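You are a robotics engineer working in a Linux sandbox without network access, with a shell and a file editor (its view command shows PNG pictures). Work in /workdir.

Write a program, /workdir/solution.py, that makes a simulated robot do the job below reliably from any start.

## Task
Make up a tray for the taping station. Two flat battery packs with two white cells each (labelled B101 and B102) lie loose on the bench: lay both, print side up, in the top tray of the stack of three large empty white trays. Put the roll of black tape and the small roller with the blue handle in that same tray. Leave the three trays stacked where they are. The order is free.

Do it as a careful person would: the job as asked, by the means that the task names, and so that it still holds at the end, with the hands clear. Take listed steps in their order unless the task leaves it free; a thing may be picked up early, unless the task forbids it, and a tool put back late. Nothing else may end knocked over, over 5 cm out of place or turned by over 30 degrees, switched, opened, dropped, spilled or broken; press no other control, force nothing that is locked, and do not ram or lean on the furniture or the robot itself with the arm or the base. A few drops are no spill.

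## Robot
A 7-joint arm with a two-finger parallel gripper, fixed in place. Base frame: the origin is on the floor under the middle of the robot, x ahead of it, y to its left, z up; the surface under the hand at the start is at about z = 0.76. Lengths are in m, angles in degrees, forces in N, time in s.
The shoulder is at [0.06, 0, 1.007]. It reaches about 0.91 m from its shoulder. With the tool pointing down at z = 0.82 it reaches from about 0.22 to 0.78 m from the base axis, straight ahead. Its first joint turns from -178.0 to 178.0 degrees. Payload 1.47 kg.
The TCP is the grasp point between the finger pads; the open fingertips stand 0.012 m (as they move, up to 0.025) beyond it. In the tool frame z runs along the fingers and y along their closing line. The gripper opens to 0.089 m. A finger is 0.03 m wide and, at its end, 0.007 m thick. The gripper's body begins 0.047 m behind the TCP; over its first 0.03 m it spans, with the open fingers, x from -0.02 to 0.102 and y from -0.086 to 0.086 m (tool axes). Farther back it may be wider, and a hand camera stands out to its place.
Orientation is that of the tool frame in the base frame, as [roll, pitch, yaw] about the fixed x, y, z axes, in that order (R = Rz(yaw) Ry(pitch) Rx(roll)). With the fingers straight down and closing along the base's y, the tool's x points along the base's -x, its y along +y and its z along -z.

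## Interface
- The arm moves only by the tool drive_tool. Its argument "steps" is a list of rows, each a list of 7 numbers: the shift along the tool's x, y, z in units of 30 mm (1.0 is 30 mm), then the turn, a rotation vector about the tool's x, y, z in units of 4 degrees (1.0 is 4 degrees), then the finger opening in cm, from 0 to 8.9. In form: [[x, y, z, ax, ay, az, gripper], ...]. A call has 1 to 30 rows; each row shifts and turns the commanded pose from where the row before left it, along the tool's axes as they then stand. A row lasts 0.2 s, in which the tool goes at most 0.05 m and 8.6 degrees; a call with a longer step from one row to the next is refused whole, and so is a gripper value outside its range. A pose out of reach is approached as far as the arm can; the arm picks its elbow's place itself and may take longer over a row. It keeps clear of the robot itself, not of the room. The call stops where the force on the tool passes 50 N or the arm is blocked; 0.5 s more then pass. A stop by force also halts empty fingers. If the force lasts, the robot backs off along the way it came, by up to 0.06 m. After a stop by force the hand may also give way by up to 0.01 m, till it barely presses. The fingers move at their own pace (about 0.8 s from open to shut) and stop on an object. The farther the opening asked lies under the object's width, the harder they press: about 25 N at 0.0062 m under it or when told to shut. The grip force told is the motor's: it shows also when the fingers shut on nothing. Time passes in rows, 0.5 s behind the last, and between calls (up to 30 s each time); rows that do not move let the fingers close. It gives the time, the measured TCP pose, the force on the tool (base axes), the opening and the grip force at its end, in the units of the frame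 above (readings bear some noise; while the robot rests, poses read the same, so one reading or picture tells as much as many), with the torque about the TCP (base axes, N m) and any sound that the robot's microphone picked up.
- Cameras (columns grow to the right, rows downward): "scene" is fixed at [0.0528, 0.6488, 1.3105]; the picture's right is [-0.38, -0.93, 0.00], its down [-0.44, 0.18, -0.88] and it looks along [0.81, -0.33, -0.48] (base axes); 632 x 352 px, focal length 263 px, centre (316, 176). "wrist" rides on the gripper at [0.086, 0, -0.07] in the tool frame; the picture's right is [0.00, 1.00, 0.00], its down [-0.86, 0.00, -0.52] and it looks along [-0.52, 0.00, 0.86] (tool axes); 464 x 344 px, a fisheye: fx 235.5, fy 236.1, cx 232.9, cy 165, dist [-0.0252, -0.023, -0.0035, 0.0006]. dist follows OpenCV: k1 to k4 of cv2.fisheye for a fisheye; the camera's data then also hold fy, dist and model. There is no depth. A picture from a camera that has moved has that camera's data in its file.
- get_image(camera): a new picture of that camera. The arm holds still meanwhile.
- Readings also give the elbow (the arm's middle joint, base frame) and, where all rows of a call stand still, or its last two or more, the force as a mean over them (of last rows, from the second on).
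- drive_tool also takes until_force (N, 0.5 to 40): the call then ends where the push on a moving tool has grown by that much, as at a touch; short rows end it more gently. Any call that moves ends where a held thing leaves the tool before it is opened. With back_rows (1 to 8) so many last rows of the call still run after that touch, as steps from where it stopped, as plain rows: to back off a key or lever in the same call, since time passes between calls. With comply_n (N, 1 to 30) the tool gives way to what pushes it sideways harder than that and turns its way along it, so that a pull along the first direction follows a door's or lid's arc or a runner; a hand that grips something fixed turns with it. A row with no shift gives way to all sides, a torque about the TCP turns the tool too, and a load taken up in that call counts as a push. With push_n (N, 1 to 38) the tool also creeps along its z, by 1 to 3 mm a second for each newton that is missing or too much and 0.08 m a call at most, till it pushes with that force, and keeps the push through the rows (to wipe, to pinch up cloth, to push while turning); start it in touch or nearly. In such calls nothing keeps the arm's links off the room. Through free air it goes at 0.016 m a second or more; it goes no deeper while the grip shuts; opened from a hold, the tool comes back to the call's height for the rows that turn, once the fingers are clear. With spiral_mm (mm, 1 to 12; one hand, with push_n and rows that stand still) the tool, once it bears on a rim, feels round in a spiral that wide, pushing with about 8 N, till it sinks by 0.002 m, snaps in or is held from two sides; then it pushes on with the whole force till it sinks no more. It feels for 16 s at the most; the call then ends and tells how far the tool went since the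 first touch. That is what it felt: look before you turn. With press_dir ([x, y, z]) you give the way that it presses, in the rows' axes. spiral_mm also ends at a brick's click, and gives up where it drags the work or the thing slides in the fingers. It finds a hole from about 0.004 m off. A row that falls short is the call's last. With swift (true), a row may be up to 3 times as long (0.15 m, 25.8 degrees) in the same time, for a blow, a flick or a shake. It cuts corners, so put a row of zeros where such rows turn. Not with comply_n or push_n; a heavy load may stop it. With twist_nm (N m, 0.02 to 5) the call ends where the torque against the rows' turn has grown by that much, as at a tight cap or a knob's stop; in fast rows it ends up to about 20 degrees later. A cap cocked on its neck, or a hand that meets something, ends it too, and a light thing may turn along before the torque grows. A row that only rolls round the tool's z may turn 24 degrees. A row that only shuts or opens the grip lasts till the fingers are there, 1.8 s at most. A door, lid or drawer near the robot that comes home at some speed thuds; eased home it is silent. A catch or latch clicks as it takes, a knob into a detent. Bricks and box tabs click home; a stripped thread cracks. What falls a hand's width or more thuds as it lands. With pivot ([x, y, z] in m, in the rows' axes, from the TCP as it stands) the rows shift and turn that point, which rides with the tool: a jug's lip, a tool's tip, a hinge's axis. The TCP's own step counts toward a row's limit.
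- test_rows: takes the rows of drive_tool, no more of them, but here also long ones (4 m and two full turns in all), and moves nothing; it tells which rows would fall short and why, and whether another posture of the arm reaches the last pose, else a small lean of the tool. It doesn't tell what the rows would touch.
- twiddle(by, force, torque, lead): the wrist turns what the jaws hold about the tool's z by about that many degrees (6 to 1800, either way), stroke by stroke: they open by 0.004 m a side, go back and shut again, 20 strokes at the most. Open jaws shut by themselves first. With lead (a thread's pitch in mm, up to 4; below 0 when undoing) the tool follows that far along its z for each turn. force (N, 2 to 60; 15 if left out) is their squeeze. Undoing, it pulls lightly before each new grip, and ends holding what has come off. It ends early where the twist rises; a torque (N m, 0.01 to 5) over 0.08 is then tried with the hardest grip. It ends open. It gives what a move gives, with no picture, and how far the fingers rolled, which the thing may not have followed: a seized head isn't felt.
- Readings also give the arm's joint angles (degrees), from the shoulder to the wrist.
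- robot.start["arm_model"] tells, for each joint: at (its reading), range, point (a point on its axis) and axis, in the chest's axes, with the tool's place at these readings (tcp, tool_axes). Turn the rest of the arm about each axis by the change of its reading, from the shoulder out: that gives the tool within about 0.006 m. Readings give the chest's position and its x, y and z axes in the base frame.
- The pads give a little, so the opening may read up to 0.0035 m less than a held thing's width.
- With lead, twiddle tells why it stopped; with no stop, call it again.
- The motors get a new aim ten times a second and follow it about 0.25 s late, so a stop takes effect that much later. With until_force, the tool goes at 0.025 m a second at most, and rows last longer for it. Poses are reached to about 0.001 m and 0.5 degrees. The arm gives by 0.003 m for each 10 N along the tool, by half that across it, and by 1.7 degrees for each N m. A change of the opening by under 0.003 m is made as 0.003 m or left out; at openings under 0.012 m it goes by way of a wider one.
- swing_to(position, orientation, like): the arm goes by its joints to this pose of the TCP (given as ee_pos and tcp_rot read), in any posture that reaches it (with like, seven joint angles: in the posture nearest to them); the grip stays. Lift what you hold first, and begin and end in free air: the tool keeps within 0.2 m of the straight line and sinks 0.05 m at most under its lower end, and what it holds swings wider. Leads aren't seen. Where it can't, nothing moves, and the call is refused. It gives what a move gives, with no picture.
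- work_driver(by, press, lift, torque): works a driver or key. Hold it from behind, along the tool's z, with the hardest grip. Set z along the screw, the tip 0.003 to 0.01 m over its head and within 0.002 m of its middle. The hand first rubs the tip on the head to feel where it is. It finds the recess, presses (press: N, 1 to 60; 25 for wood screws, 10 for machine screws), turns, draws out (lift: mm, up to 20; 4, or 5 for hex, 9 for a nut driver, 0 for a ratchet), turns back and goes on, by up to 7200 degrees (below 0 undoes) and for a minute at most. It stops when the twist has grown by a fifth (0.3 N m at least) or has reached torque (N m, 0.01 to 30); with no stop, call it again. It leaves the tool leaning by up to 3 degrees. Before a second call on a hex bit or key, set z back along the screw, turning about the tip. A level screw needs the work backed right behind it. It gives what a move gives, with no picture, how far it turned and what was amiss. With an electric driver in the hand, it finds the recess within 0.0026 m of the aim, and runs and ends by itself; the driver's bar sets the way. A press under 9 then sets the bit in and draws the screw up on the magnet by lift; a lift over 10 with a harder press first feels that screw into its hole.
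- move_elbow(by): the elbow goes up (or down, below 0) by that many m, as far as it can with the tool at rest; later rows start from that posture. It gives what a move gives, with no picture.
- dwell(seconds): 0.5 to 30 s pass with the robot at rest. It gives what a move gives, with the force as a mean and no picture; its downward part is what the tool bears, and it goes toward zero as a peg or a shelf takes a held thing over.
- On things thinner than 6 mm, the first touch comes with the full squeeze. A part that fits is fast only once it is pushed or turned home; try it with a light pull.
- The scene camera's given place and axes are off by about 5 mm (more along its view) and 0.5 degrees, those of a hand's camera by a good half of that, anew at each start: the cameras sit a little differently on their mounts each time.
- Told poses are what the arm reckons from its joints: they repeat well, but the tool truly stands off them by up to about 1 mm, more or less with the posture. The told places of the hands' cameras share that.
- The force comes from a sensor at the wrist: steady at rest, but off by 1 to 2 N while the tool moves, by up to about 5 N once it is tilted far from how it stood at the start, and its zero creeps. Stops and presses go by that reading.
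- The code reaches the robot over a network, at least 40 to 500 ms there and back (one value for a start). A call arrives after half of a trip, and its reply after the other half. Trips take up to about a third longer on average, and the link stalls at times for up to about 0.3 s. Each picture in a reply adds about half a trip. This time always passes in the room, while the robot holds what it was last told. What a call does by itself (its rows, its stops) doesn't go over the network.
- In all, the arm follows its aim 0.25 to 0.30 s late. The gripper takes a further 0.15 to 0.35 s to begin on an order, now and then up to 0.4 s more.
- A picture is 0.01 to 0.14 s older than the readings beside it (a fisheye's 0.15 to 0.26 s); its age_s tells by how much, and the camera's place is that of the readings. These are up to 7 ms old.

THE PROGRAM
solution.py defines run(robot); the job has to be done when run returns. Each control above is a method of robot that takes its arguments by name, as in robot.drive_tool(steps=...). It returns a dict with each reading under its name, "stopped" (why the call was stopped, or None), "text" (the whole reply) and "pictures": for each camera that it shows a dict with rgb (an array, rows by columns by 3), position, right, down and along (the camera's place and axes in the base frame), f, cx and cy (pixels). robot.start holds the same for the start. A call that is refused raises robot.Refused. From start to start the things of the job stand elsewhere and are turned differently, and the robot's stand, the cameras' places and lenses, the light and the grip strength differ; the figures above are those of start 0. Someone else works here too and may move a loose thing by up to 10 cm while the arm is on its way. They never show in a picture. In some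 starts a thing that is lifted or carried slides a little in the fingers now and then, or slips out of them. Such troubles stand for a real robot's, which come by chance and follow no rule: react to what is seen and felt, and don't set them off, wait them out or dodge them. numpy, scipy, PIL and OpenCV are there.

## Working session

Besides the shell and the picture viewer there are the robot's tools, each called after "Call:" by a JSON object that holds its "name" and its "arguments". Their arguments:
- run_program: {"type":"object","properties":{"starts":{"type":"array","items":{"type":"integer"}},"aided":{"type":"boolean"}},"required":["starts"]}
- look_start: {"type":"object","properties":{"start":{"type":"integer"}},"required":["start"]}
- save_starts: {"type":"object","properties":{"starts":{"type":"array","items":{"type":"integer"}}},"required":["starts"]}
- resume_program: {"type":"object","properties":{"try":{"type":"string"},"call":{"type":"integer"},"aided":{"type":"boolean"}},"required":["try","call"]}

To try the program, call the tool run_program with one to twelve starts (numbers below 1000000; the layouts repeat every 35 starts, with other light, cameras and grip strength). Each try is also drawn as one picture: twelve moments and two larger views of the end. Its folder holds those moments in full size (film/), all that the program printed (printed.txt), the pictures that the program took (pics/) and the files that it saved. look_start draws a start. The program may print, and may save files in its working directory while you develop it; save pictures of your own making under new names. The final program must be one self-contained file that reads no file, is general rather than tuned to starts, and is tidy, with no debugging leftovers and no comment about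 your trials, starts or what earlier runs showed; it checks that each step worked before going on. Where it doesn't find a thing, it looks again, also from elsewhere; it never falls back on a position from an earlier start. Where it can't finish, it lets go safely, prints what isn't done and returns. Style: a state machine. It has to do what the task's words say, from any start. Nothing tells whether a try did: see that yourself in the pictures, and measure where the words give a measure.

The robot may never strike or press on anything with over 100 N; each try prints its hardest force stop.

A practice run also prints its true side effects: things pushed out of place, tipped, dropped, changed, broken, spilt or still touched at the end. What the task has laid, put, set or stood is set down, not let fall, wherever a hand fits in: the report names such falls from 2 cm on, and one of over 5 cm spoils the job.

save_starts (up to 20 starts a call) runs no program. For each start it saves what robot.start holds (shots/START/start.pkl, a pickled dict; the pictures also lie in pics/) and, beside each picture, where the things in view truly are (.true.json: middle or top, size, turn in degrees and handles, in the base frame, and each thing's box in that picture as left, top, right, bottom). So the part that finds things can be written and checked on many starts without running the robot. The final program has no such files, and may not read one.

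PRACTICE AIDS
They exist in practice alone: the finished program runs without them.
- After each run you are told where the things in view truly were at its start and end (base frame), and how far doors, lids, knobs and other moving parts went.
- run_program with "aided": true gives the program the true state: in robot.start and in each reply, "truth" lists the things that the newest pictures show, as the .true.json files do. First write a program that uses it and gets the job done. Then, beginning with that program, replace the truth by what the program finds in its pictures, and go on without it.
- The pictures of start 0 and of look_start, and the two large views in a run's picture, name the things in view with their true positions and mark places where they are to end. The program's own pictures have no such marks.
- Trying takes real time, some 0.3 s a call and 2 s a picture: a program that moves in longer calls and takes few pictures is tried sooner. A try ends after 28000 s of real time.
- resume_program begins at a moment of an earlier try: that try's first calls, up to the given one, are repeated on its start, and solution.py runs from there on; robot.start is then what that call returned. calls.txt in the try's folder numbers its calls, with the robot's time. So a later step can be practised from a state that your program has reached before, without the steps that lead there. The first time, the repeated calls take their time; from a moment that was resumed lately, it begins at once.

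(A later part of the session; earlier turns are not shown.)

Call:
{"name": "run_program", "arguments": {"starts": [5,7,10,12,13,15,16,20], "aided": true}}

```text
start 5: the program ran to its end; ended at 434 s after 227 calls; force stops 0; side effects: none; picture: runs/023_start5/film.png
truly, at the start (base frame, m): plain battery pack middle [0.548, 0.378, 0.763], turned 42.0 degrees; large tray middle [0.665, -0.045, 0.794], turned -90.0 degrees; plain battery pack middle [0.494, -0.46, 0.763], turned 27.0 degrees; insulating tape middle [0.478, 0.223, 0.769], turned -86.0 degrees; tape roller middle [0.484, -0.259, 0.769], turned -42.0 degrees; large battery tray middle [0.665, -0.045, 0.781], turned -90.0 degrees; large battery tray middle [0.665, -0.045, 0.768], turned -90.0 degrees; roller wheel middle [0.532, -0.302, 0.772], turned to 0.0 degrees (shut 0.0, open 360.0); tape strip middle [0.682, -0.222, 0.761], turned -89.0 degrees; tape strip middle [0.7, -0.221, 0.761], turned -89.0 degrees; tape strip middle [0.718, -0.221, 0.761], turned -89.0 degrees; lead of pack b one zero one middle [0.532, -0.371, 0.762], turned to -0.9 degrees (shut 0.0, open 90.0); tape strip middle [0.736, -0.22, 0.761], turned -89.0 degrees; tape strip middle [0.684, -0.292, 0.761], turned -89.0 degrees; tape strip middle [0.754, -0.22, 0.761], turned -89.0 degrees; tape strip middle [0.702, -0.292, 0.761], turned -89.0 degrees
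truly, at the end (base frame, m): plain battery pack middle [0.634, -0.022, 0.792], turned 90.0 degrees; large tray middle [0.687, -0.045, 0.794], turned -90.0 degrees; plain battery pack middle [0.821, -0.018, 0.792], turned 90.0 degrees; insulating tape middle [0.735, 0.002, 0.798], turned -105.0 degrees; tape roller middle [0.78, -0.144, 0.798], turned 0.0 degrees; laid tape strip middle [0.595, 0.03, 0.795], turned 90.0 degrees; lead of pack b one zero two middle [0.572, 0.053, 0.791], turned to -1.2 degrees (shut 0.0, open 90.0); large battery tray middle [0.685, -0.045, 0.781], turned -90.0 degrees; large battery tray middle [0.684, -0.045, 0.768], turned -90.0 degrees; lead of pack b one zero one middle [0.758, 0.056, 0.791], turned to -1.2 degrees (shut 0.0, open 90.0); laid tape strip middle [0.781, 0.034, 0.795], turned 90.0 degrees; tape strip middle [0.682, -0.222, 0.761], turned -89.0 degrees; tape strip middle [0.7, -0.221, 0.761], turned -89.0 degrees; tape strip middle [0.718, -0.221, 0.761], turned -89.0 degrees; tape strip middle [0.736, -0.22, 0.761], turned -89.0 degrees; roller wheel middle [0.845, -0.144, 0.801], turned to 182.1 degrees (shut 0.0, open 360.0)
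truly, parts that move: roller wheel turns from 0 (shut) to 360 (open) degrees: 0 at the start, 0 to 182.1 on the way, 182.1 at the end; lead of pack b one zero one turns from 0 (shut) to 90 (open) degrees: -0.9 at the start, -2.7 to -0.9 on the way, -1.2 at the end; left margin of the tape sheet turns from 0 (shut) to 90 (open) degrees: -0 at the start, -0 to -0 on the way, -0 at the end; right margin of the tape sheet turns from 0 (shut) to 90 (open) degrees: -0 at the start, -0 to -0 on the way, -0 at the end; probe clamp lever turns from -3 (shut) to 80 (open) degrees: 80 at the start, 80 to 80 on the way, 80 at the end; lead of pack b one zero two turns from 0 (shut) to 90 (open) degrees: -0.9 at the start, -3.3 to 2.4 on the way, -1.2 at the end; lead of pack b one zero seven turns from 0 (shut) to 90 (open) degrees: -0.4 at the start, -0.4 to -0.4 on the way, -0.4 at the end; left margin of the part-used tape sheet turns from 0 (shut) to 90 (open) degrees: -0 at the start, -0 to -0 on the way, -0 at the end
PICK_UP: the fingers did not get the roller
SET_DOWN: the hand did not get there (stopped in row 7: the held thing left the tool; the commanded pose is now the measured one)
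RECOVER: it slipped out of the fingers
LAY_DOWN: it slipped out of the fingers
The tray is made up.

start 7: the program ran to its end; ended at 368 s after 185 calls; force stops 0; side effects: none; picture: runs/023_start7/film.png
truly, at the start (base frame, m): plain battery pack middle [0.527, 0.328, 0.763], turned 118.0 degrees; large tray middle [0.715, -0.095, 0.794], turned -90.0 degrees; plain battery pack middle [0.57, -0.555, 0.763], turned 61.0 degrees; insulating tape middle [0.675, 0.143, 0.769], turned -87.0 degrees; tape roller middle [0.604, -0.32, 0.769], turned 141.0 degrees; roller wheel middle [0.553, -0.28, 0.772], turned to -0.0 degrees (shut 0.0, open 360.0); lead of pack b one zero one middle [0.551, -0.46, 0.762], turned to -0.9 degrees (shut 0.0, open 90.0); laid tape strip middle [0.561, -0.49, 0.766], turned 61.0 degrees; tape strip middle [0.734, -0.342, 0.761], turned -89.0 degrees; tape strip middle [0.732, -0.272, 0.761], turned -89.0 degrees; tape strip middle [0.752, -0.342, 0.761], turned -89.0 degrees; tape strip middle [0.75, -0.271, 0.761], turned -89.0 degrees; tape strip middle [0.77, -0.341, 0.761], turned -89.0 degrees; tape strip middle [0.768, -0.271, 0.761], turned -89.0 degrees; large battery tray middle [0.715, -0.095, 0.781], turned -90.0 degrees; tape strip middle [0.788, -0.341, 0.761], turned -89.0 degrees
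truly, at the end (base frame, m): plain battery pack middle [0.66, -0.072, 0.792], turned 90.0 degrees; large tray middle [0.715, -0.095, 0.794], turned -90.0 degrees; plain battery pack middle [0.848, -0.071, 0.792], turned 90.0 degrees; insulating tape middle [0.76, -0.05, 0.798], turned -100.0 degrees; tape roller middle [0.808, -0.193, 0.798], turned 180.0 degrees; laid tape strip middle [0.621, -0.02, 0.795], turned 90.0 degrees; lead of pack b one zero two middle [0.598, 0.002, 0.791], turned to -1.2 degrees (shut 0.0, open 90.0); large battery tray middle [0.715, -0.095, 0.781], turned -90.0 degrees; roller wheel middle [0.743, -0.193, 0.802], turned to -1.2 degrees (shut 0.0, open 360.0); large battery tray middle [0.715, -0.095, 0.768], turned -90.0 degrees; lead of pack b one zero one middle [0.786, 0.004, 0.791], turned to -1.2 degrees (shut 0.0, open 90.0); laid tape strip middle [0.809, -0.019, 0.795], turned 90.0 degrees; tape strip middle [0.732, -0.272, 0.761], turned -89.0 degrees; tape strip middle [0.75, -0.271, 0.761], turned -89.0 degrees; tape strip middle [0.768, -0.271, 0.761], turned -89.0 degrees; tape strip middle [0.786, -0.27, 0.761], turned -89.0 degrees
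truly, parts that move: roller wheel turns from 0 (shut) to 360 (open) degrees: -0 at the start, -1.3 to -0 on the way, -1.2 at the end; lead of pack b one zero one turns from 0 (shut) to 90 (open) degrees: -0.9 at the start, -1.8 to -0.9 on the way, -1.2 at the end; left margin of the tape sheet turns from 0 (shut) to 90 (open) degrees: -0 at the start, -0 to -0 on the way, -0 at the end; right margin of the tape sheet turns from 0 (shut) to 90 (open) degrees: -0 at the start, -0 to -0 on the way, -0 at the end; probe clamp lever turns from -3 (shut) to 80 (open) degrees: 80 at the start, 80 to 80 on the way, 80 at the end; lead of pack b one zero two turns from 0 (shut) to 90 (open) degrees: -0.9 at the start, -3.8 to -0.9 on the way, -1.2 at the end; lead of pack b one zero seven turns from 0 (shut) to 90 (open) degrees: -0.4 at the start, -0.4 to -0.4 on the way, -0.4 at the end; left margin of the part-used tape sheet turns from 0 (shut) to 90 (open) degrees: -0 at the start, -0 to -0 on the way, -0 at the end
The tray is made up.

start 10: the program ran to its end; ended at 406 s after 194 calls; force stops 0; side effects: none; picture: runs/023_start10/film.png
truly, at the start (base frame, m): plain battery pack middle [0.549, 0.312, 0.763], turned 47.0 degrees; large tray middle [0.715, -0.095, 0.794], turned -90.0 degrees; plain battery pack middle [0.536, -0.64, 0.763], turned 87.0 degrees; insulating tape middle [0.582, 0.096, 0.769], turned -98.0 degrees; tape roller middle [0.623, -0.469, 0.769], turned 91.0 degrees; laid tape strip middle [0.556, 0.377, 0.766], turned 47.0 degrees; lead of pack b one zero two middle [0.554, 0.409, 0.762], turned to -0.9 degrees (shut 0.0, open 90.0); large battery tray middle [0.715, -0.095, 0.781], turned -90.0 degrees
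truly, at the end (base frame, m): plain battery pack middle [0.663, -0.073, 0.792], turned 90.0 degrees; large tray middle [0.715, -0.095, 0.794], turned -90.0 degrees; plain battery pack middle [0.85, -0.07, 0.792], turned 90.0 degrees; insulating tape middle [0.761, -0.049, 0.798], turned -159.0 degrees; tape roller middle [0.809, -0.192, 0.798], turned 180.0 degrees; laid tape strip middle [0.623, -0.021, 0.795], turned 90.0 degrees; lead of pack b one zero two middle [0.6, 0.002, 0.791], turned to -0.9 degrees (shut 0.0, open 90.0); large battery tray middle [0.715, -0.095, 0.781], turned -90.0 degrees; roller wheel middle [0.744, -0.192, 0.802], turned to -0.3 degrees (shut 0.0, open 360.0); large battery tray middle [0.715, -0.095, 0.768], turned -90.0 degrees; lead of pack b one zero one middle [0.787, 0.004, 0.791], turned to -1.2 degrees (shut 0.0, open 90.0); laid tape strip middle [0.811, -0.018, 0.795], turned 90.0 degrees; tape strip middle [0.732, -0.272, 0.761], turned -89.0 degrees; tape strip middle [0.75, -0.271, 0.761], turned -89.0 degrees; tape strip middle [0.768, -0.271, 0.761], turned -89.0 degrees; tape strip middle [0.786, -0.27, 0.761], turned -89.0 degrees
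truly, parts that move: lead of pack b one zero two turns from 0 (shut) to 90 (open) degrees: -0.9 at the start, -3.3 to -0.9 on the way, -0.9 at the end; roller wheel turns from 0 (shut) to 360 (open) degrees: -0 at the start, -0.4 to 0.4 on the way, -0.3 at the end; lead of pack b one zero one turns from 0 (shut) to 90 (open) degrees: -0.9 at the start, -2.8 to -0.9 on the way, -1.2 at the end; right margin of the tape sheet turns from 0 (shut) to 90 (open) degrees: -0 at the start, -0 to -0 on the way, -0 at the end; probe clamp lever turns from -3 (shut) to 80 (open) degrees: 80 at the start, 80 to 80 on the way, 80 at the end; tester start button slides from 0 (shut) to 4 (open) mm: -0 at the start, -0 to -0 on the way, -0 at the end; tester mode dial turns from 0 (shut) to 90 (open) degrees: 0 at the start, 0 to 0 on the way, 0 at the end; tester power switch turns from 0 (shut) to 90 (open) degrees: 0 at the start, 0 to 0 on the way, 0 at the end
The tray is made up.

start 12: the program ran to its end; ended at 553 s after 287 calls; force stops 0; side effects: none; picture: runs/023_start12/film.png
truly, at the start (base frame, m): plain battery pack middle [0.549, 0.392, 0.763], turned -124.0 degrees; large tray middle [0.665, -0.045, 0.794], turned -90.0 degrees; plain battery pack middle [0.573, -0.484, 0.763], turned -146.0 degrees; insulating tape middle [0.594, 0.202, 0.769], turned 22.0 degrees; tape roller middle [0.571, -0.307, 0.769], turned 96.0 degrees; roller wheel middle [0.565, -0.242, 0.772], turned to 0.0 degrees (shut 0.0, open 360.0); laid tape strip middle [0.552, -0.546, 0.766], turned -146.0 degrees; tape strip middle [0.684, -0.292, 0.761], turned -89.0 degrees; tape strip middle [0.702, -0.292, 0.761], turned -89.0 degrees; tape strip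 middle [0.682, -0.222, 0.761], turned -89.0 degrees; tape strip middle [0.72, -0.291, 0.761], turned -89.0 degrees; tape strip middle [0.7, -0.221, 0.761], turned -89.0 degrees; tape strip middle [0.738, -0.291, 0.761], turned -89.0 degrees; tape strip middle [0.718, -0.221, 0.761], turned -89.0 degrees
truly, at the end (base frame, m): plain battery pack middle [0.613, -0.023, 0.792], turned 90.0 degrees; large tray middle [0.665, -0.045, 0.794], turned -90.0 degrees; plain battery pack middle [0.794, -0.02, 0.792], turned 90.0 degrees; insulating tape middle [0.711, -0.044, 0.798], turned 17.0 degrees; tape roller middle [0.756, -0.142, 0.798], turned 180.0 degrees; laid tape strip middle [0.574, 0.029, 0.795], turned 90.0 degrees; large battery tray middle [0.665, -0.045, 0.781], turned -90.0 degrees; roller wheel middle [0.691, -0.142, 0.802], turned to -75.2 degrees (shut 0.0, open 360.0); large battery tray middle [0.665, -0.045, 0.768], turned -90.0 degrees; lead of pack b one zero one middle [0.731, 0.054, 0.791], turned to -1.2 degrees (shut 0.0, open 90.0); laid tape strip middle [0.755, 0.032, 0.795], turned 90.0 degrees; tape strip middle [0.682, -0.222, 0.761], turned -89.0 degrees; tape strip middle [0.7, -0.221, 0.761], turned -89.0 degrees; tape strip middle [0.718, -0.221, 0.761], turned -89.0 degrees; tape strip middle [0.736, -0.22, 0.761], turned -89.0 degrees; tape strip middle [0.754, -0.22, 0.761], turned -89.0 degrees
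truly, parts that move: roller wheel turns from 0 (shut) to 360 (open) degrees: 0 at the start, -75.4 to 0 on the way, -75.2 at the end; lead of pack b one zero two turns from 0 (shut) to 90 (open) degrees: -0.9 at the start, -3.1 to -0.9 on the way, -0.9 at the end; lead of pack b one zero one turns from 0 (shut) to 90 (open) degrees: -0.9 at the start, -2.6 to 2.4 on the way, -1.2 at the end; right margin of the tape sheet turns from 0 (shut) to 90 (open) degrees: -0 at the start, -0 to -0 on the way, -0 at the end; left margin of the tape sheet turns from 0 (shut) to 90 (open) degrees: -0 at the start, -0 to -0 on the way, -0 at the end; probe clamp lever turns from -3 (shut) to 80 (open) degrees: 80 at the start, 80 to 80 on the way, 80 at the end; lead of pack b one zero seven turns from 0 (shut) to 90 (open) degrees: -0.4 at the start, -0.4 to -0.4 on the way, -0.4 at the end; left margin of the part-used tape sheet turns from 0 (shut) to 90 (open) degrees: -0 at the start, -0 to -0 on the way, -0 at the end
PICK_UP: the fingers did not get the roller
LAY_DOWN: it slipped out of the fingers
SET_DOWN: it slipped out of the fingers
The tray is made up.

start 13: the program ran to its end; ended at 545 s after 265 calls; force stops 0; side effects: none; picture: runs/023_start13/film.png
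truly, at the start (base frame, m): plain battery pack middle [0.583, 0.407, 0.763], turned -109.0 degrees; large tray middle [0.665, -0.045, 0.794], turned -90.0 degrees; plain battery pack middle [0.52, -0.551, 0.763], turned -77.0 degrees; insulating tape middle [0.473, 0.204, 0.769], turned 25.0 degrees; tape roller middle [0.633, -0.341, 0.769], turned -72.0 degrees; tape strip middle [0.682, -0.222, 0.761], turned -89.0 degrees; tape strip middle [0.684, -0.292, 0.761], turned -89.0 degrees; tape strip middle [0.7, -0.221, 0.761], turned -89.0 degrees; large battery tray middle [0.665, -0.045, 0.781], turned -90.0 degrees; tape strip middle [0.702, -0.292, 0.761], turned -89.0 degrees; tape strip middle [0.718, -0.221, 0.761], turned -89.0 degrees; large battery tray middle [0.665, -0.045, 0.768], turned -90.0 degrees; roller wheel middle [0.653, -0.403, 0.772], turned to -0.0 degrees (shut 0.0, open 360.0); tape strip middle [0.72, -0.291, 0.761], turned -89.0 degrees; tape strip middle [0.736, -0.22, 0.761], turned -89.0 degrees; tape strip middle [0.738, -0.291, 0.761], turned -89.0 degrees
truly, at the end (base frame, m): plain battery pack middle [0.61, -0.022, 0.792], turned 90.0 degrees; large tray middle [0.665, -0.045, 0.794], turned -90.0 degrees; plain battery pack middle [0.794, -0.021, 0.792], turned 90.0 degrees; insulating tape middle [0.708, -0.053, 0.798], turned -2.0 degrees; tape roller middle [0.757, -0.143, 0.798], turned 0.0 degrees; laid tape strip middle [0.57, 0.03, 0.795], turned 90.0 degrees; large battery tray middle [0.665, -0.045, 0.781], turned -90.0 degrees; large battery tray middle [0.665, -0.045, 0.768], turned -90.0 degrees; lead of pack b one zero one middle [0.731, 0.053, 0.791], turned to -1.2 degrees (shut 0.0, open 90.0);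 laid tape strip middle [0.755, 0.031, 0.795], turned 90.0 degrees; tape strip middle [0.682, -0.222, 0.761], turned -89.0 degrees; tape strip middle [0.7, -0.221, 0.761], turned -89.0 degrees; roller wheel middle [0.822, -0.143, 0.802], turned to -105.6 degrees (shut 0.0, open 360.0); tape strip middle [0.718, -0.221, 0.761], turned -89.0 degrees; tape strip middle [0.736, -0.22, 0.761], turned -89.0 degrees; tape strip middle [0.754, -0.22, 0.761], turned -89.0 degrees
truly, parts that move: roller wheel turns from 0 (shut) to 360 (open) degrees: -0 at the start, -106.6 to -0 on the way, -105.6 at the end; lead of pack b one zero one turns from 0 (shut) to 90 (open) degrees: -0.9 at the start, -3 to -0.9 on the way, -1.2 at the end; right margin of the tape sheet turns from 0 (shut) to 90 (open) degrees: -0 at the start, -0 to -0 on the way, -0 at the end; left margin of the tape sheet turns from 0 (shut) to 90 (open) degrees: -0 at the start, -0 to -0 on the way, -0 at the end; probe clamp lever turns from -3 (shut) to 80 (open) degrees: 80 at the start, 80 to 80 on the way, 80 at the end; tester start button slides from 0 (shut) to 4 (open) mm: -0 at the start, -0 to -0 on the way, -0 at the end; lead of pack b one zero two turns from 0 (shut) to 90 (open) degrees: -0.9 at the start, -2.6 to -0.8 on the way, -1.2 at the end; lead of pack b one zero seven turns from 0 (shut) to 90 (open) degrees: -0.4 at the start, -0.4 to -0.4 on the way, -0.4 at the end
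PICK_UP: the fingers did not get the roller
The tray is made up.

start 15: the program ran to its end; ended at 428 s after 231 calls; force stops 0; side effects: none; picture: runs/023_start15/film.png
truly, at the start (base frame, m): plain battery pack middle [0.554, 0.21, 0.763], turned -160.0 degrees; large tray middle [0.715, -0.145, 0.794], turned -90.0 degrees; plain battery pack middle [0.555, -0.561, 0.763], turned 20.0 degrees; insulating tape middle [0.659, 0.066, 0.769], turned -42.0 degrees; tape roller middle [0.597, -0.409, 0.769], turned -160.0 degrees; roller wheel middle [0.535, -0.432, 0.772], turned to -0.0 degrees (shut 0.0, open 360.0); large battery tray middle [0.715, -0.145, 0.781], turned -90.0 degrees; large battery tray middle [0.715, -0.145, 0.768], turned -90.0 degrees; tape strip middle [0.732, -0.322, 0.761], turned -89.0 degrees; lead of pack b one zero one middle [0.603, -0.477, 0.762], turned to -0.9 degrees (shut 0.0, open 90.0); tape strip middle [0.75, -0.321, 0.761], turned -89.0 degrees; laid tape strip middle [0.59, -0.506, 0.766], turned 20.0 degrees; tape strip middle [0.734, -0.392, 0.761], turned -89.0 degrees; tape strip middle [0.768, -0.321, 0.761], turned -89.0 degrees; tape strip middle [0.752, -0.392, 0.761], turned -89.0 degrees; tape strip middle [0.786, -0.32, 0.761], turned -89.0 degrees
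truly, at the end (base frame, m): plain battery pack middle [0.663, -0.121, 0.792], turned 90.0 degrees; large tray middle [0.715, -0.145, 0.794], turned -90.0 degrees; plain battery pack middle [0.85, -0.12, 0.792], turned 90.0 degrees; insulating tape middle [0.761, -0.099, 0.798], turned -47.0 degrees; tape roller middle [0.807, -0.243, 0.798], turned 180.0 degrees; laid tape strip middle [0.623, -0.069, 0.795], turned 90.0 degrees; lead of pack b one zero two middle [0.6, -0.047, 0.791], turned to -1.1 degrees (shut 0.0, open 90.0); large battery tray middle [0.715, -0.145, 0.781], turned -90.0 degrees; roller wheel middle [0.742, -0.243, 0.802], turned to 28.5 degrees (shut 0.0, open 360.0); large battery tray middle [0.715, -0.145, 0.768], turned -90.0 degrees; lead of pack b one zero one middle [0.788, -0.046, 0.791], turned to -1.2 degrees (shut 0.0, open 90.0); laid tape strip middle [0.811, -0.068, 0.795], turned 90.0 degrees; tape strip middle [0.732, -0.322, 0.761], turned -89.0 degrees; tape strip middle [0.75, -0.321, 0.761], turned -89.0 degrees; tape strip middle [0.768, -0.321, 0.761], turned -89.0 degrees; tape strip middle [0.786, -0.32, 0.761], turned -89.0 degrees
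truly, parts that move: roller wheel turns from 0 (shut) to 360 (open) degrees: -0 at the start, -0 to 30.2 on the way, 28.5 at the end; lead of pack b one zero one turns from 0 (shut) to 90 (open) degrees: -0.9 at the start, -2.8 to -0.9 on the way, -1.2 at the end; lead of pack b one zero two turns from 0 (shut) to 90 (open) degrees: -0.9 at the start, -3.2 to -0.9 on the way, -1.1 at the end; left margin of the tape sheet turns from 0 (shut) to 90 (open) degrees: -0 at the start, -0 to -0 on the way, -0 at the end; right margin of the tape sheet turns from 0 (shut) to 90 (open) degrees: -0 at the start, -0 to -0 on the way, -0 at the end; probe clamp lever turns from -3 (shut) to 80 (open) degrees: 80 at the start, 80 to 80 on the way, 80 at the end; lead of pack b one zero seven turns from 0 (shut) to 90 (open) degrees: -0.4 at the start, -0.4 to -0.4 on the way, -0.4 at the end; left margin of the part-used tape sheet turns from 0 (shut) to 90 (open) degrees: -0 at the start, -0 to -0 on the way, -0 at the end
SET_DOWN: it slipped out of the fingers
The tray is made up.

start 16: the program ran to its end; ended at 559 s after 236 calls; force stops 0; side effects: none; picture: runs/023_start16/film.png
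truly, at the start (base frame, m): plain battery pack middle [0.55, 0.296, 0.763], turned 68.0 degrees; large tray middle [0.665, -0.095, 0.794], turned -90.0 degrees; plain battery pack middle [0.488, -0.524, 0.763], turned -103.0 degrees; insulating tape middle [0.598, 0.119, 0.769], turned -76.0 degrees; tape roller middle [0.607, -0.451, 0.769], turned 90.0 degrees; laid tape strip middle [0.533, 0.359, 0.766], turned 68.0 degrees; lead of pack b one zero two middle [0.52, 0.388, 0.762], turned to -0.9 degrees (shut 0.0, open 90.0)
truly, at the end (base frame, m): plain battery pack middle [0.613, -0.073, 0.792], turned 90.0 degrees; large tray middle [0.666, -0.095, 0.794], turned -90.0 degrees; plain battery pack middle [0.798, -0.075, 0.792], turned 90.0 degrees; insulating tape middle [0.709, -0.056, 0.798], turned -88.0 degrees; tape roller middle [0.754, -0.197, 0.798], turned 180.0 degrees; laid tape strip middle [0.574, -0.021, 0.795], turned 90.0 degrees; lead of pack b one zero two middle [0.551, 0.001, 0.791], turned to -1.2 degrees (shut 0.0, open 90.0); large battery tray middle [0.665, -0.095, 0.781], turned -90.0 degrees; roller wheel middle [0.689, -0.197, 0.801], turned to 1.1 degrees (shut 0.0, open 360.0); large battery tray middle [0.665, -0.095, 0.768], turned -90.0 degrees; lead of pack b one zero one middle [0.736, 0.0, 0.791], turned to -1.2 degrees (shut 0.0, open 90.0); laid tape strip middle [0.759, -0.022, 0.795], turned 90.0 degrees; tape strip middle [0.682, -0.272, 0.761], turned -89.0 degrees; tape strip middle [0.7, -0.271, 0.761], turned -89.0 degrees; tape strip middle [0.718, -0.271, 0.761], turned -89.0 degrees; tape strip middle [0.736, -0.27, 0.761], turned -89.0 degrees
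truly, parts that move: lead of pack b one zero two turns from 0 (shut) to 90 (open) degrees: -0.9 at the start, -2.9 to -0.9 on the way, -1.2 at the end; roller wheel turns from 0 (shut) to 360 (open) degrees: -0 at the start, -0 to 1.1 on the way, 1.1 at the end; lead of pack b one zero one turns from 0 (shut) to 90 (open) degrees: -0.9 at the start, -1.6 to -0.9 on the way, -1.2 at the end; right margin of the tape sheet turns from 0 (shut) to 90 (open) degrees: -0 at the start, -0 to -0 on the way, -0 at the end; probe clamp lever turns from -3 (shut) to 80 (open) degrees: 80 at the start, 80 to 80 on the way, 80 at the end; ioniser switch turns from 0 (shut) to 90 (open) degrees: 0 at the start, 0 to 0 on the way, 0 at the end; lead of pack b one zero seven turns from 0 (shut) to 90 (open) degrees: -0.4 at the start, -0.4 to -0.4 on the way, -0.4 at the end; left margin of the part-used tape sheet turns from 0 (shut) to 90 (open) degrees: -0 at the start, -0 to -0 on the way, -0 at the end
The tray is made up.

start 20: the program ran to its end; ended at 616 s after 296 calls; force stops 0; side effects: none; picture: runs/023_start20/film.png
truly, at the start (base frame, m): plain battery pack middle [0.592, 0.293, 0.763], turned 11.0 degrees; large tray middle [0.715, -0.145, 0.794], turned -90.0 degrees; plain battery pack middle [0.558, -0.646, 0.763], turned 121.0 degrees; insulating tape middle [0.666, 0.06, 0.769], turned -6.0 degrees; tape roller middle [0.538, -0.435, 0.769], turned -153.0 degrees; laid tape strip middle [0.636, 0.341, 0.766], turned 11.0 degrees; lead of pack b one zero two middle [0.653, 0.368, 0.762], turned to -0.9 degrees (shut 0.0, open 90.0)
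truly, at the end (base frame, m): plain battery pack middle [0.663, -0.121, 0.792], turned 90.0 degrees; large tray middle [0.716, -0.145, 0.794], turned -90.0 degrees; plain battery pack middle [0.85, -0.119, 0.792], turned 90.0 degrees; insulating tape middle [0.759, -0.096, 0.798], turned -15.0 degrees; tape roller middle [0.809, -0.242, 0.801], turned 180.0 degrees; laid tape strip middle [0.624, -0.069, 0.795], turned 90.0 degrees; large battery tray middle [0.715, -0.145, 0.781], turned -90.0 degrees; roller wheel middle [0.744, -0.242, 0.801], turned to 104.8 degrees (shut 0.0, open 360.0); large battery tray middle [0.715, -0.145, 0.768], turned -90.0 degrees; lead of pack b one zero one middle [0.787, -0.045, 0.791], turned to -1.2 degrees (shut 0.0, open 90.0); laid tape strip middle [0.81, -0.067, 0.795], turned 90.0 degrees; tape strip middle [0.732, -0.322, 0.761], turned -89.0 degrees; tape strip middle [0.75, -0.321, 0.761], turned -89.0 degrees; tape strip middle [0.768, -0.321, 0.761], turned -89.0 degrees; tape strip middle [0.786, -0.32, 0.761], turned -89.0 degrees; tape strip middle [0.804, -0.32, 0.761], turned -89.0 degrees
truly, parts that move: lead of pack b one zero two turns from 0 (shut) to 90 (open) degrees: -0.9 at the start, -3.2 to -0.7 on the way, -0.7 at the end; roller wheel turns from 0 (shut) to 360 (open) degrees: -0 at the start, -0 to 126.6 on the way, 104.8 at the end; right margin of the tape sheet turns from 0 (shut) to 90 (open) degrees: -0 at the start, -0 to -0 on the way, -0 at the end; lead of pack b one zero one turns from 0 (shut) to 90 (open) degrees: -0.9 at the start, -2.3 to -0.9 on the way, -1.2 at the end; left margin of the tape sheet turns from 0 (shut) to 90 (open) degrees: -0 at the start, -0 to -0 on the way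, -0 at the end; probe clamp lever turns from -3 (shut) to 80 (open) degrees: 80 at the start, 80 to 80 on the way, 80 at the end; tester mode dial turns from 0 (shut) to 90 (open) degrees: 0 at the start, 0 to 0 on the way, 0 at the end; ioniser switch turns from 0 (shut) to 90 (open) degrees: 0 at the start, 0 to 0 on the way, 0 at the end
SET_DOWN: it slipped out of the fingers
SET_DOWN: it slipped out of the fingers
PUSH: the fingers came down on something
The tray is made up.
```

```bash
cd /workdir && cat runs/023_start5/log.txt | cut -c1-220
```

```text
[0 0s] FIND_TRAY
[3 4s] MEASURE_BENCH
[8 10s]   tray (0,262,0d) [0.4044, -0.044, 0.76] [0.0014, 0.0015, -0.0009] [164.9956, 166.7188, 169.0508]
[8 10s] SEARCH
[10 16s]   loose (215,80,49d) (418,91,116d) clutter (438,353,90d)[0.07 0.12]
[12 19s]   seen (215,80,48d)
[12 19s]   true roller(215,78,48d z9 t0)
[12 19s] PICK_UP
[17 30s]   SETBACK the fingers did not get the roller [-30.0, 20.0, -1.0, 124.0, 0.0, 36.0, 11.0] [0.2095, 0.0744, 0.0272]
[17 30s] RECOVER
[19 34s] TAKE_STOCK
[22 39s]   seen (1,263,-0d)
[22 39s]   true tray(3,261,-0d z34 t0) tape(-267,75,4d z9 t0) roller(251,137,28d z9 t0)
[22 39s] SEARCH
[24 43s]   loose (251,140,28d) (418,91,116d) clutter (464,347,85d)[0.07 0.15]
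[26 46s]   seen (251,139,28d)
[26 46s]   true roller(251,137,28d z9 t0)
[26 46s] PICK_UP
[31 56s]   opening 0.0175 [0.2442, 0.1357, 0.0272] [-31.0, 31.0, 0.0, 106.0, -0.0, 43.0, 32.0]
[31 56s] SET_DOWN
[34 64s]   early -0.0005
[37 69s] TAKE_STOCK
[41 75s]   seen (0,264,-0d) roller(99,358,89d)
[41 75s]   true tray(3,261,-0d z34 t0) tape(-267,75,4d z9 t0) roller(101,354,90d z38 t0)
[41 75s] SEARCH
[43 77s]   loose (417,91,117d) clutter (437,353,90d)[0.07 0.12]
[45 79s]   seen (417,89,117d)
[45 79s]   true pack(417,87,117d z3 t0)
[45 79s]   stroke 18 6
[50 91s]   early 0.0002
[52 99s]   want (474,133,140d) lean 0 open 0.0
[55 104s]   seen (475,135,139d)
[55 104s]   true pack(474,133,139d z3 t0)
[55 104s]   stroke 11 8
[60 115s]   early 0.0001
[63 125s]   want (420,72,175d) lean 45 open 0.0
[66 129s]   seen (442,71,174d)
[66 129s]   true pack(441,68,174d z3 t0)
[71 140s]   early -0.0
[73 146s]   want (442,11,-180d) lean 0 open 0.06
[76 150s]   seen (443,14,179d)
[76 150s]   true pack(442,11,180d z3 t0)
[76 150s] TAKE_AT_EDGE
[87 168s]   opening 0.0056 [0.4429, -0.0345, 0.0028] [-88.0, 56.0, 6.0, 104.0, 94.0, 83.0, -70.0]
[88 171s] LAY_DOWN
[89 171s]   inhand lay_down [-1.0, 0.0, 44.0] at [442.0, 134.0, 63.0] -179 tilt 45 [-55.0, 33.0, -0.0, 100.0, 68.0, 39.0, -18.0]
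[98 187s]   early -0.0012
[102 197s] TAKE_STOCK
[105 201s]   seen (1,264,-0d) roller(99,358,89d) battery pack(-26,397,180d)
[105 201s]   true tray(3,261,-0d z34 t0) pack(-24,396,180d z32 t0) tape(-267,75,4d z9 t0) roller(101,354,90d z38 t0)
[105 201s] SEARCH
[110 209s]   loose (-270,78,-0d) (-423,148,131d) clutter (-280,348,90d)[0.04 0.04] (-810,122,7d)[0.15 0.1 ]
[112 212s]   seen (-268,76,1d)
[112 212s]   true tape(-267,75,4d z9 t0)
[112 212s] PICK_UP
[116 220s]   opening 0.0616 [-0.268, 0.0758, 0.0227] [30.0, 18.0, -1.0, 128.0, 1.0, 34.0, -0.0]
[116 220s] SET_DOWN
[117 222s]    stop drive_tool stopped in row 7: the held thing left the tool; the commanded pose is  [0.5288, 0.131, 0.8527] [-0.1, 0.5, 0.4] 0.0384
[117 222s]   SETBACK the hand did not get there (stopped in row 7: the held thing left the tool; the commanded pose is now the measured one) [22.0, 12.0, -6.0, 123.0, 2.0, 46.0, -6.0] [-0.1743, 0.1255, 0.0927]
[117 222s] RECOVER
[118 224s]   SETBACK it slipped out of the fingers [29.0, 10.0, -0.0, 125.0, 0.0, 45.0, -0.0] [-0.2683, 0.0757, 0.0926]
[118 224s] RECOVER
[120 227s] TAKE_STOCK
[123 232s]   seen (-0,264,-0d) roller(99,358,89d) battery pack(-27,397,180d)
[123 232s]   true tray(3,261,-0d z34 t0) pack(-24,396,180d z32 t0) tape(-224,98,11d z9 t0) roller(101,354,90d z38 t0)
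[123 232s] SEARCH
[125 236s]   loose (-229,100,0d) (-423,148,131d) clutter (-280,348,90d)[0.04 0.05] (-815,123,7d)[0.15 0.11]
[127 239s]   seen (-226,98,-0d)
[127 239s]   true tape(-224,98,11d z9 t0)
[127 239s] PICK_UP
[131 247s]   opening 0.0604 [-0.2263, 0.0983, 0.0227] [22.0, 19.0, 0.0, 127.0, 0.0, 35.0, 0.0]
[131 247s] SET_DOWN
[134 254s]   early 0.0055
[137 259s] TAKE_STOCK
[140 263s]   seen (1,264,-0d) roller(99,358,88d) roll of tape(-47,311,1d) battery pack(-26,397,180d)
[140 263s]   true tray(3,261,-0d z34 t0) pack(-24,396,180d z32 t0) tape(-45,309,-15d z38 t0) roller(101,354,90d z38 t0)
[140 263s] SEARCH
[142 266s]   loose (-423,148,131d) clutter (-281,348,90d)[0.04 0.05] (-811,121,7d)[0.15 0.1 ]
[144 269s]   seen (-422,148,132d)
[144 269s]   true pack(-421,146,132d z3 t0)
[144 269s]   stroke 11 10
[149 281s]   early -0.0
[152 293s]   want (-494,72,177d) lean 0 open 0.0
[155 299s]   seen (-466,71,177d)
[155 299s]   true pack(-464,69,177d z3 t0)
[160 309s]   early 0.0001
[162 315s]   want (-466,16,-180d) lean 0 open 0.06
[165 318s]   seen (-465,16,179d)
[165 318s]   true pack(-463,14,180d z3 t0)
[165 318s] TAKE_AT_EDGE
[176 337s]   opening 0.0056 [-0.4662, -0.0283, 0.0028] [86.0, 50.0, -5.0, 117.0, -96.0, 84.0, 78.0]
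[177 341s] LAY_DOWN
[178 341s]   inhand lay_down [-3.0, -0.0, 42.0] at [-462.0, 134.0, 62.0] -179 tilt 45 [54.0, 25.0, -5.0, 114.0, -74.0, 32.0, 23.0]
[179 343s]    stop drive_tool stopped in row 5: the held thing left the tool; the commanded pose is  [0.5061, 0.3395, 0.8789] [-0.2, -0.4, -0.1] 0.0
[179 343s]   SETBACK it slipped out of the fingers [50.0, 12.0, -8.0, 127.0, -81.0, 27.0, 23.0] [-0.3829, 0.1041, 0.1189]
[179 343s] RECOVER
[181 346s] TAKE_STOCK
[185 354s]   seen (0,263,-0d) roller(99,358,89d) roll of tape(-47,310,0d) battery pack(-26,397,180d)
[185 354s]   true tray(3,261,-0d z34 t0) pack(-24,396,180d z32 t0) tape(-45,309,-15d z38 t0) roller(101,354,90d z38 t0)
[185 354s] SEARCH
[187 357s]   loose (-448,137,-177d) clutter (-281,348,90d)[0.04 0.05] (-810,125,6d)[0.15 0.1 ]
[189 359s]   seen (-448,136,-176d)
[189 359s]   true pack(-446,134,-176d z3 t0)
[194 371s]   early -0.0
[196 380s]   want (-448,16,-180d) lean 0 open 0.06
[199 384s]   seen (-449,15,-180d)
[199 384s]   true pack(-447,14,180d z3 t0)
[199 384s] TAKE_AT_EDGE
[210 403s]   opening 0.0056 [-0.4487, -0.0283, 0.0028] [84.0, 49.0, -4.0, 121.0, -98.0, 86.0, 80.0]
[211 406s] LAY_DOWN
[212 406s]   inhand lay_down [-1.0, -7.0, 65.0] at [-448.0, 146.0, 41.0] 180 tilt 55 [53.0, 23.0, -5.0, 116.0, -76.0, 31.0, 24.0]
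[220 419s]   early 0.0198
[224 429s] TAKE_STOCK
[227 434s]   seen (1,283,-0d) roller(99,380,88d) roll of tape(-47,332,0d) battery pack(-23,233,180d) battery pack(-26,418,179d)
[227 434s]   true pack(-21,230,180d z32 t0) tray(3,283,-0d z34 t0) pack(-23,417,180d z32 t0) tape(-44,331,-15d z38 t0) roller(102,375,90d z38 t0)
[227 434s] PARK
```

```bash
cd /workdir && for s in 12 13; do echo == $s; head -24 runs/023_start$s/log.txt | cut -c1-220; done; echo == 20; grep -v "stroke\|want" runs/023_start20/log.txt | cut -c1-200 | head -75
```

```text
== 12
[0 0s] FIND_TRAY
[3 4s] MEASURE_BENCH
[8 10s]   tray (0,262,-0d) [0.4012, -0.0446, 0.76] [0.0017, 0.0007, 0.0026] [227.3818, 223.5244, 226.1328]
[8 10s] SEARCH
[10 14s]   loose (262,168,-175d) (439,169,-56d) clutter (467,347,86d)[0.07 0.15]
[12 16s]   seen (262,169,-174d)
[12 16s]   true roller(263,168,-174d z9 t0)
[12 16s] PICK_UP
[17 27s]   SETBACK the fingers did not get the roller [-26.0, 33.0, -3.0, 105.0, -19.0, 35.0, 70.0] [0.2681, 0.1692, 0.0302]
[17 27s] RECOVER
[19 30s] TAKE_STOCK
[22 35s]   seen (-0,263,-0d)
[22 35s]   true tray(2,264,-0d z34 t0) tape(-245,194,112d z9 t0) roller(264,211,-138d z9 t0)
[22 35s] SEARCH
[24 38s]   loose (262,212,-140d) (438,169,-56d) clutter (435,353,90d)[0.07 0.12]
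[26 40s]   seen (264,211,-138d)
[26 40s]   true roller(264,211,-138d z9 t0)
[26 40s] PICK_UP
[31 51s]   opening 0.0175 [0.2681, 0.2153, 0.0302] [-26.0, 37.0, -3.0, 101.0, -7.0, 29.0, 26.0]
[31 51s] SET_DOWN
[34 59s]   early 0.0002
[37 64s] TAKE_STOCK
[40 68s]   seen (0,263,-0d) roller(97,354,-89d)
[40 68s]   true tray(2,264,-0d z34 t0) tape(-245,194,112d z9 t0) roller(99,354,-90d z38 t0)
== 13
[0 0s] FIND_TRAY
[2 4s] MEASURE_BENCH
[6 8s]   tray (0,262,0d) [0.3999, -0.0461, 0.76] [-0.0009, -0.0007, 0.0017] [241.3437, 251.5078, 254.8096]
[6 8s] SEARCH
[8 13s]   loose (294,231,20d) (504,117,13d) clutter (432,353,90d)[0.07 0.12]
[10 16s]   seen (297,231,18d)
[10 16s]   true roller(296,232,18d z9 t0)
[10 16s] PICK_UP
[15 28s]   SETBACK the fingers did not get the roller [-30.0, 49.0, -1.0, 74.0, 1.0, 56.0, 40.0] [0.2891, 0.2286, 0.0272]
[15 28s] RECOVER
[17 31s] TAKE_STOCK
[20 35s]   seen (-0,263,-0d)
[20 35s]   true tray(0,265,-0d z34 t0) tape(-250,74,115d z9 t0) roller(247,215,18d z9 t0)
[20 35s] SEARCH
[22 38s]   loose (192,194,-161d) (505,116,13d) clutter (433,353,90d)[0.07 0.12]
[24 42s]   seen (247,215,18d)
[24 42s]   true roller(247,215,18d z9 t0)
[26 44s]   seen (247,214,18d)
[26 44s]   true roller(247,215,18d z9 t0)
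[26 44s] PICK_UP
[31 55s]   opening 0.018 [0.239, 0.2119, 0.0272] [-26.0, 41.0, -1.0, 89.0, 1.0, 50.0, 24.0]
[31 55s] SET_DOWN
[34 63s]   early -0.0001
[37 68s] TAKE_STOCK
== 20
[0 0s] FIND_TRAY
[2 4s] MEASURE_BENCH
[8 13s]   tray (0,261,0d) [0.4548, -0.1464, 0.76] [-0.002, 0.0008, -0.0033] [218.6035, 227.4736, 234.6875]
[8 13s] SEARCH
[10 17s]   loose (288,85,-64d) (498,107,-150d) clutter (432,353,90d)[0.07 0.12]
[12 20s]   seen (289,85,-63d)
[12 20s]   true roller(289,83,-63d z9 t0)
[12 20s] PICK_UP
[17 33s]   opening 0.0164 [0.2872, 0.0875, 0.0313] [-55.0, 43.0, 7.0, 89.0, 34.0, 46.0, -101.0]
[17 33s] SET_DOWN
[18 35s]    stop drive_tool stopped in row 8: the held thing left the tool; the commanded pose is  [0.5971, -0.2954, 0.8624] [-0.1, -0.1, -0.1] 0.0
[18 35s]   SETBACK it slipped out of the fingers [-42.0, 25.0, 9.0, 110.0, 38.0, 33.0, -81.0] [0.1492, 0.1421, 0.1024]
[18 35s] RECOVER
[20 38s] TAKE_STOCK
[23 42s]   seen (-3,261,0d)
[23 42s]   true tray(-1,260,-0d z34 t0) tape(-206,212,84d z9 t0) roller(244,128,-53d z12 t177)
[23 42s] SEARCH
[25 46s]   loose (243,129,-55d) (498,107,-149d) clutter (433,353,90d)[0.07 0.12]
[27 50s]   seen (244,129,-53d)
[27 50s]   true roller(244,128,-53d z12 t177)
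[27 50s] PICK_UP
[32 62s]   opening 0.0172 [0.2422, 0.1316, 0.0313] [-50.0, 46.0, 8.0, 84.0, 32.0, 51.0, -103.0]
[32 62s] SET_DOWN
[33 64s]    stop drive_tool stopped in row 7: the held thing left the tool; the commanded pose is  [0.6063, -0.3004, 0.8622] [-0.2, -0.5, -0.1] 0.0
[33 64s]   SETBACK it slipped out of the fingers [-43.0, 29.0, 9.0, 102.0, 36.0, 41.0, -89.0] [0.1542, 0.1513, 0.1022]
[33 64s] RECOVER
[35 67s] TAKE_STOCK
[38 72s]   seen (-4,261,0d)
[38 72s]   true tray(-1,260,-0d z34 t0) tape(-206,212,84d z9 t0) roller(210,133,-58d z12 t177)
[40 75s]   seen (211,135,-57d)
[40 75s]   true roller(210,133,-58d z12 t177)
[40 75s] PICK_UP
[45 88s]   opening 0.0172 [0.2089, 0.1376, 0.0313] [-47.0, 41.0, 7.0, 93.0, 36.0, 44.0, -101.0]
[45 88s] SET_DOWN
[48 96s]   early 0.003
[51 101s] TAKE_STOCK
[54 105s]   seen (-3,261,0d) roller(94,355,-89d)
[54 105s]   true tray(-1,260,-0d z34 t0) tape(-206,212,84d z9 t0) roller(96,353,-90d z41 t177)
[54 105s] SEARCH
[56 109s]   loose (498,107,-150d) clutter (432,353,90d)[0.07 0.12]
[58 112s]   seen (499,105,-150d)
[58 112s]   true pack(500,102,-149d z3 t0)
[63 124s]   early 0.0003
[68 136s]   seen (471,155,-166d)
[68 136s]   true pack(472,152,-166d z3 t0)
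[73 148s]   early 0.0004
[78 157s]   seen (481,112,-167d)
[78 157s]   true pack(482,110,-167d z3 t0)
[83 169s]   early 0.0004
[88 179s]   seen (478,138,-174d)
[88 179s]   true pack(478,135,-174d z3 t0)
[93 190s]   early 0.0005
[98 202s]   seen (480,82,-161d)
[98 202s]   true pack(480,79,-161d z3 t0)
[103 214s]   early 0.0004
[108 223s]   seen (467,109,-162d)
[108 223s]   true pack(468,106,-162d z3 t0)
[113 236s]   early 0.0005
[118 246s]   seen (478,58,-170d)
[118 246s]   true pack(478,55,-170d z3 t0)
[123 257s]   early 0.0005
[128 265s]   seen (479,48,-172d)
[128 265s]   true pack(480,45,-172d z3 t0)
[133 277s]   early 0.0005
[138 287s]   seen (443,47,-180d)
[138 287s]   true pack(443,46,180d z3 t0)
[143 298s]   early 0.0004
[148 308s]   seen (442,15,180d)
[148 308s]   true pack(443,13,180d z3 t0)
[148 308s] TAKE_AT_EDGE
[159 327s]   opening 0.0056 [0.4425, -0.0327, 0.0028] [-85.0, 71.0, 12.0, 74.0, 91.0, 76.0, -56.0]
[160 330s] LAY_DOWN
[161 330s]   inhand lay_down [-1.0, -0.0, 52.0] at [441.0, 140.0, 58.0] 180 tilt 45 [-54.0, 55.0, -7.0, 64.0, 60.0, 50.0, -3.0]
[169 347s]   early 0.0033
[173 356s] TAKE_STOCK
```

```bash
cd /workdir && awk '/\[56 /,/\[148 308s\] TAKE/' runs/023_start20/log.txt | grep "stroke\|want\|seen" | cut -c1-100 | paste - - - ; awk '/\[173 /,0' runs/023_start20/log.txt | grep -v "true tray\|early -\?0.000" | cut -c1-170; grep -h "stop\|SETBACK\|REFUSED\|SOUND" runs/023_start{7,10,12,13,15,16}/log.txt | cut -c1-200
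```

```text
[58 112s]   seen (499,105,-150d)	[58 112s]   stroke 25 5	[65 131s]   want (467,148,-172d) lean 45 open 0.0
[68 136s]   seen (471,155,-166d)	[68 136s]   stroke 6 3	[75 153s]   want (482,111,-166d) lean 45 open 0.0
[78 157s]   seen (481,112,-167d)	[78 157s]   stroke 24 2	[85 174s]   want (478,136,-175d) lean 45 open 0.0
[88 179s]   seen (478,138,-174d)	[88 179s]   stroke 11 5	[95 198s]   want (477,85,-152d) lean 45 open 0.0
[98 202s]   seen (480,82,-161d)	[98 202s]   stroke 22 2	[105 218s]   want (463,106,-164d) lean 45 open 0.0
[108 223s]   seen (467,109,-162d)	[108 223s]   stroke 5 4	[115 241s]   want (462,54,-172d) lean 45 open 0.0
[118 246s]   seen (478,58,-170d)	[118 246s]   stroke 3 1	[125 261s]   want (479,46,-174d) lean 45 open 0.0
[128 265s]   seen (479,48,-172d)	[128 265s]   stroke 42 3	[135 282s]   want (441,45,180d) lean 45 open 0.0
[138 287s]   seen (443,47,-180d)	[145 303s]   want (443,13,-180d) lean 30 open 0.06	[148 308s]   seen (442,15,180d)
[173 356s] TAKE_STOCK
[176 362s]   seen (-4,262,0d) roller(94,356,-89d) battery pack(-30,395,180d)
[176 362s] SEARCH
[181 370s]   loose (-210,212,0d) (-440,138,100d) clutter (-284,342,90d)[0.04 0.05] (-812,155,90d)[0.14 0.14]
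[183 373s]   seen (-207,212,0d)
[183 373s]   true tape(-206,212,84d z9 t0)
[183 373s] PICK_UP
[187 382s]   opening 0.0608 [-0.2074, 0.2115, 0.0259] [6.0, 32.0, 0.0, 110.0, 0.0, 22.0, -0.0]
[187 382s] SET_DOWN
[190 390s]   early 0.0035
[193 395s] TAKE_STOCK
[196 400s]   seen (-3,261,0d) roller(94,356,-89d) roll of tape(-52,305,0d) battery pack(-30,395,-180d)
[196 400s] SEARCH
[198 404s]   loose (-440,138,100d) clutter (-287,342,90d)[0.04 0.04] (-814,158,90d)[0.14 0.14]
[200 407s]   seen (-439,139,101d)
[200 407s]   true pack(-439,138,101d z3 t0)
[200 407s]   stroke 11 10
[208 431s]   want (-540,112,145d) lean 45 open 0.0
[211 435s]   seen (-546,103,134d)
[211 435s]   true pack(-545,102,134d z3 t0)
[211 435s]   stroke 18 5
[218 453s]   want (-511,151,153d) lean 0 open 0.0
[221 458s]   seen (-512,153,153d)
[221 458s]   true pack(-511,151,153d z3 t0)
[221 458s]   stroke 9 7
[229 479s]   want (-532,72,180d) lean 45 open 0.0
[232 483s]   seen (-519,85,-166d)
[232 483s]   true pack(-516,84,-166d z3 t0)
[232 483s]   stroke 27 5
[237 495s]   early 0.0046
[237 495s]   SETBACK the fingers came down on something [46.0, 55.0, 0.0, 64.0, 0.0, 61.0, 32.0] [-0.635, 0.0847, 0.0291]
[237 495s] RECOVER
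[239 498s] TAKE_STOCK
[243 506s]   seen (-4,262,0d) roller(94,356,-89d) roll of tape(-52,305,1d) battery pack(-30,395,180d)
[243 506s] SEARCH
[245 510s]   loose (-518,86,-166d) clutter (-286,342,90d)[0.04 0.05] (-813,158,90d)[0.14 0.14]
[247 512s]   seen (-518,85,-166d)
[247 512s]   true pack(-516,84,-166d z3 t0)
[247 512s]   stroke 27 5
[254 533s]   want (-454,94,-179d) lean 0 open 0.0
[257 538s]   seen (-454,88,-179d)
[257 538s]   true pack(-452,87,-179d z3 t0)
[264 556s]   want (-454,13,-180d) lean 0 open 0.06
[267 560s]   seen (-455,15,179d)
[267 560s]   true pack(-453,14,180d z3 t0)
[267 560s] TAKE_AT_EDGE
[269 566s]    REFUSED swing_to [97.0, 42.0, -17.0, 138.0, 85.0, -79.0, -90.0] it found no way there; nothing moved
[278 583s]   opening 0.0056 [-0.4555, -0.031, 0.0028] [72.0, 45.0, -3.0, 134.0, -109.0, 88.0, 89.0]
[279 585s] LAY_DOWN
[280 585s]   inhand lay_down [-2.0, 0.0, 44.0] at [-453.0, 135.0, 62.0] 180 tilt 45 [45.0, 19.0, -11.0, 122.0, -87.0, 21.0, 25.0]
[291 609s] TAKE_STOCK
[295 615s]   seen (-3,261,0d) roller(94,356,-89d) roll of tape(-52,305,0d) battery pack(-27,210,-180d) battery pack(-30,395,-180d)
[295 615s]   true pack(-25,208,180d z32 t0) tray(-1,261,-0d z34 t0) pack(-27,395,180d z32 t0) tape(-50,304,75d z38 t0) roller(96,354,-90d z41 t177)
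[295 615s] PARK
[142 287s]    stop drive_tool stopped in row 10: the force on the tool changed by as much as was ask [0.5495, 0.4433, 0.7826] [-0.2, -0.2, 0.1] 0.0598
[17 27s]   SETBACK the fingers did not get the roller [-26.0, 33.0, -3.0, 105.0, -19.0, 35.0, 70.0] [0.2681, 0.1692, 0.0302]
[111 211s]    stop drive_tool stopped in row 5: the held thing left the tool; the commanded pose is  [0.5057, -0.4755, 0.8728] [-0.9, 0.5, 0.2] 0.0
[111 211s]   SETBACK it slipped out of the fingers [-54.0, 29.0, -1.0, 103.0, 68.0, 39.0, -17.0] [0.4315, 0.102, 0.1128]
[172 318s]    stop drive_tool stopped in row 14: the held thing left the tool; the commanded pose is [0.7082, -0.061, 0.8526] [-0.4, 0.8, 0.6] 0.0059
[172 318s]   SETBACK it slipped out of the fingers [0.0, 42.0, -8.0, 75.0, 6.0, 63.0, -9.0] [0.0182, 0.3069, 0.0926]
[15 28s]   SETBACK the fingers did not get the roller [-30.0, 49.0, -1.0, 74.0, 1.0, 56.0, 40.0] [0.2891, 0.2286, 0.0272]
[17 26s]    stop drive_tool stopped in row 4: the held thing left the tool; the commanded pose is  [0.6033, -0.3797, 0.8622] [-0.1, -0.5, -1.2] 0.0
[17 26s]   SETBACK it slipped out of the fingers [-47.0, 35.0, 7.0, 93.0, 34.0, 42.0, -83.0] [0.2365, 0.152, 0.1022]
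[202 383s]    REFUSED swing_to [93.0, 37.0, -13.0, 137.0, 80.0, -75.0, -89.0] it found no way there; nothing moved
[203 387s]    REFUSED swing_to [96.0, 44.0, -16.0, 132.0, 86.0, -79.0, -95.0] it found no way there; nothing moved
```

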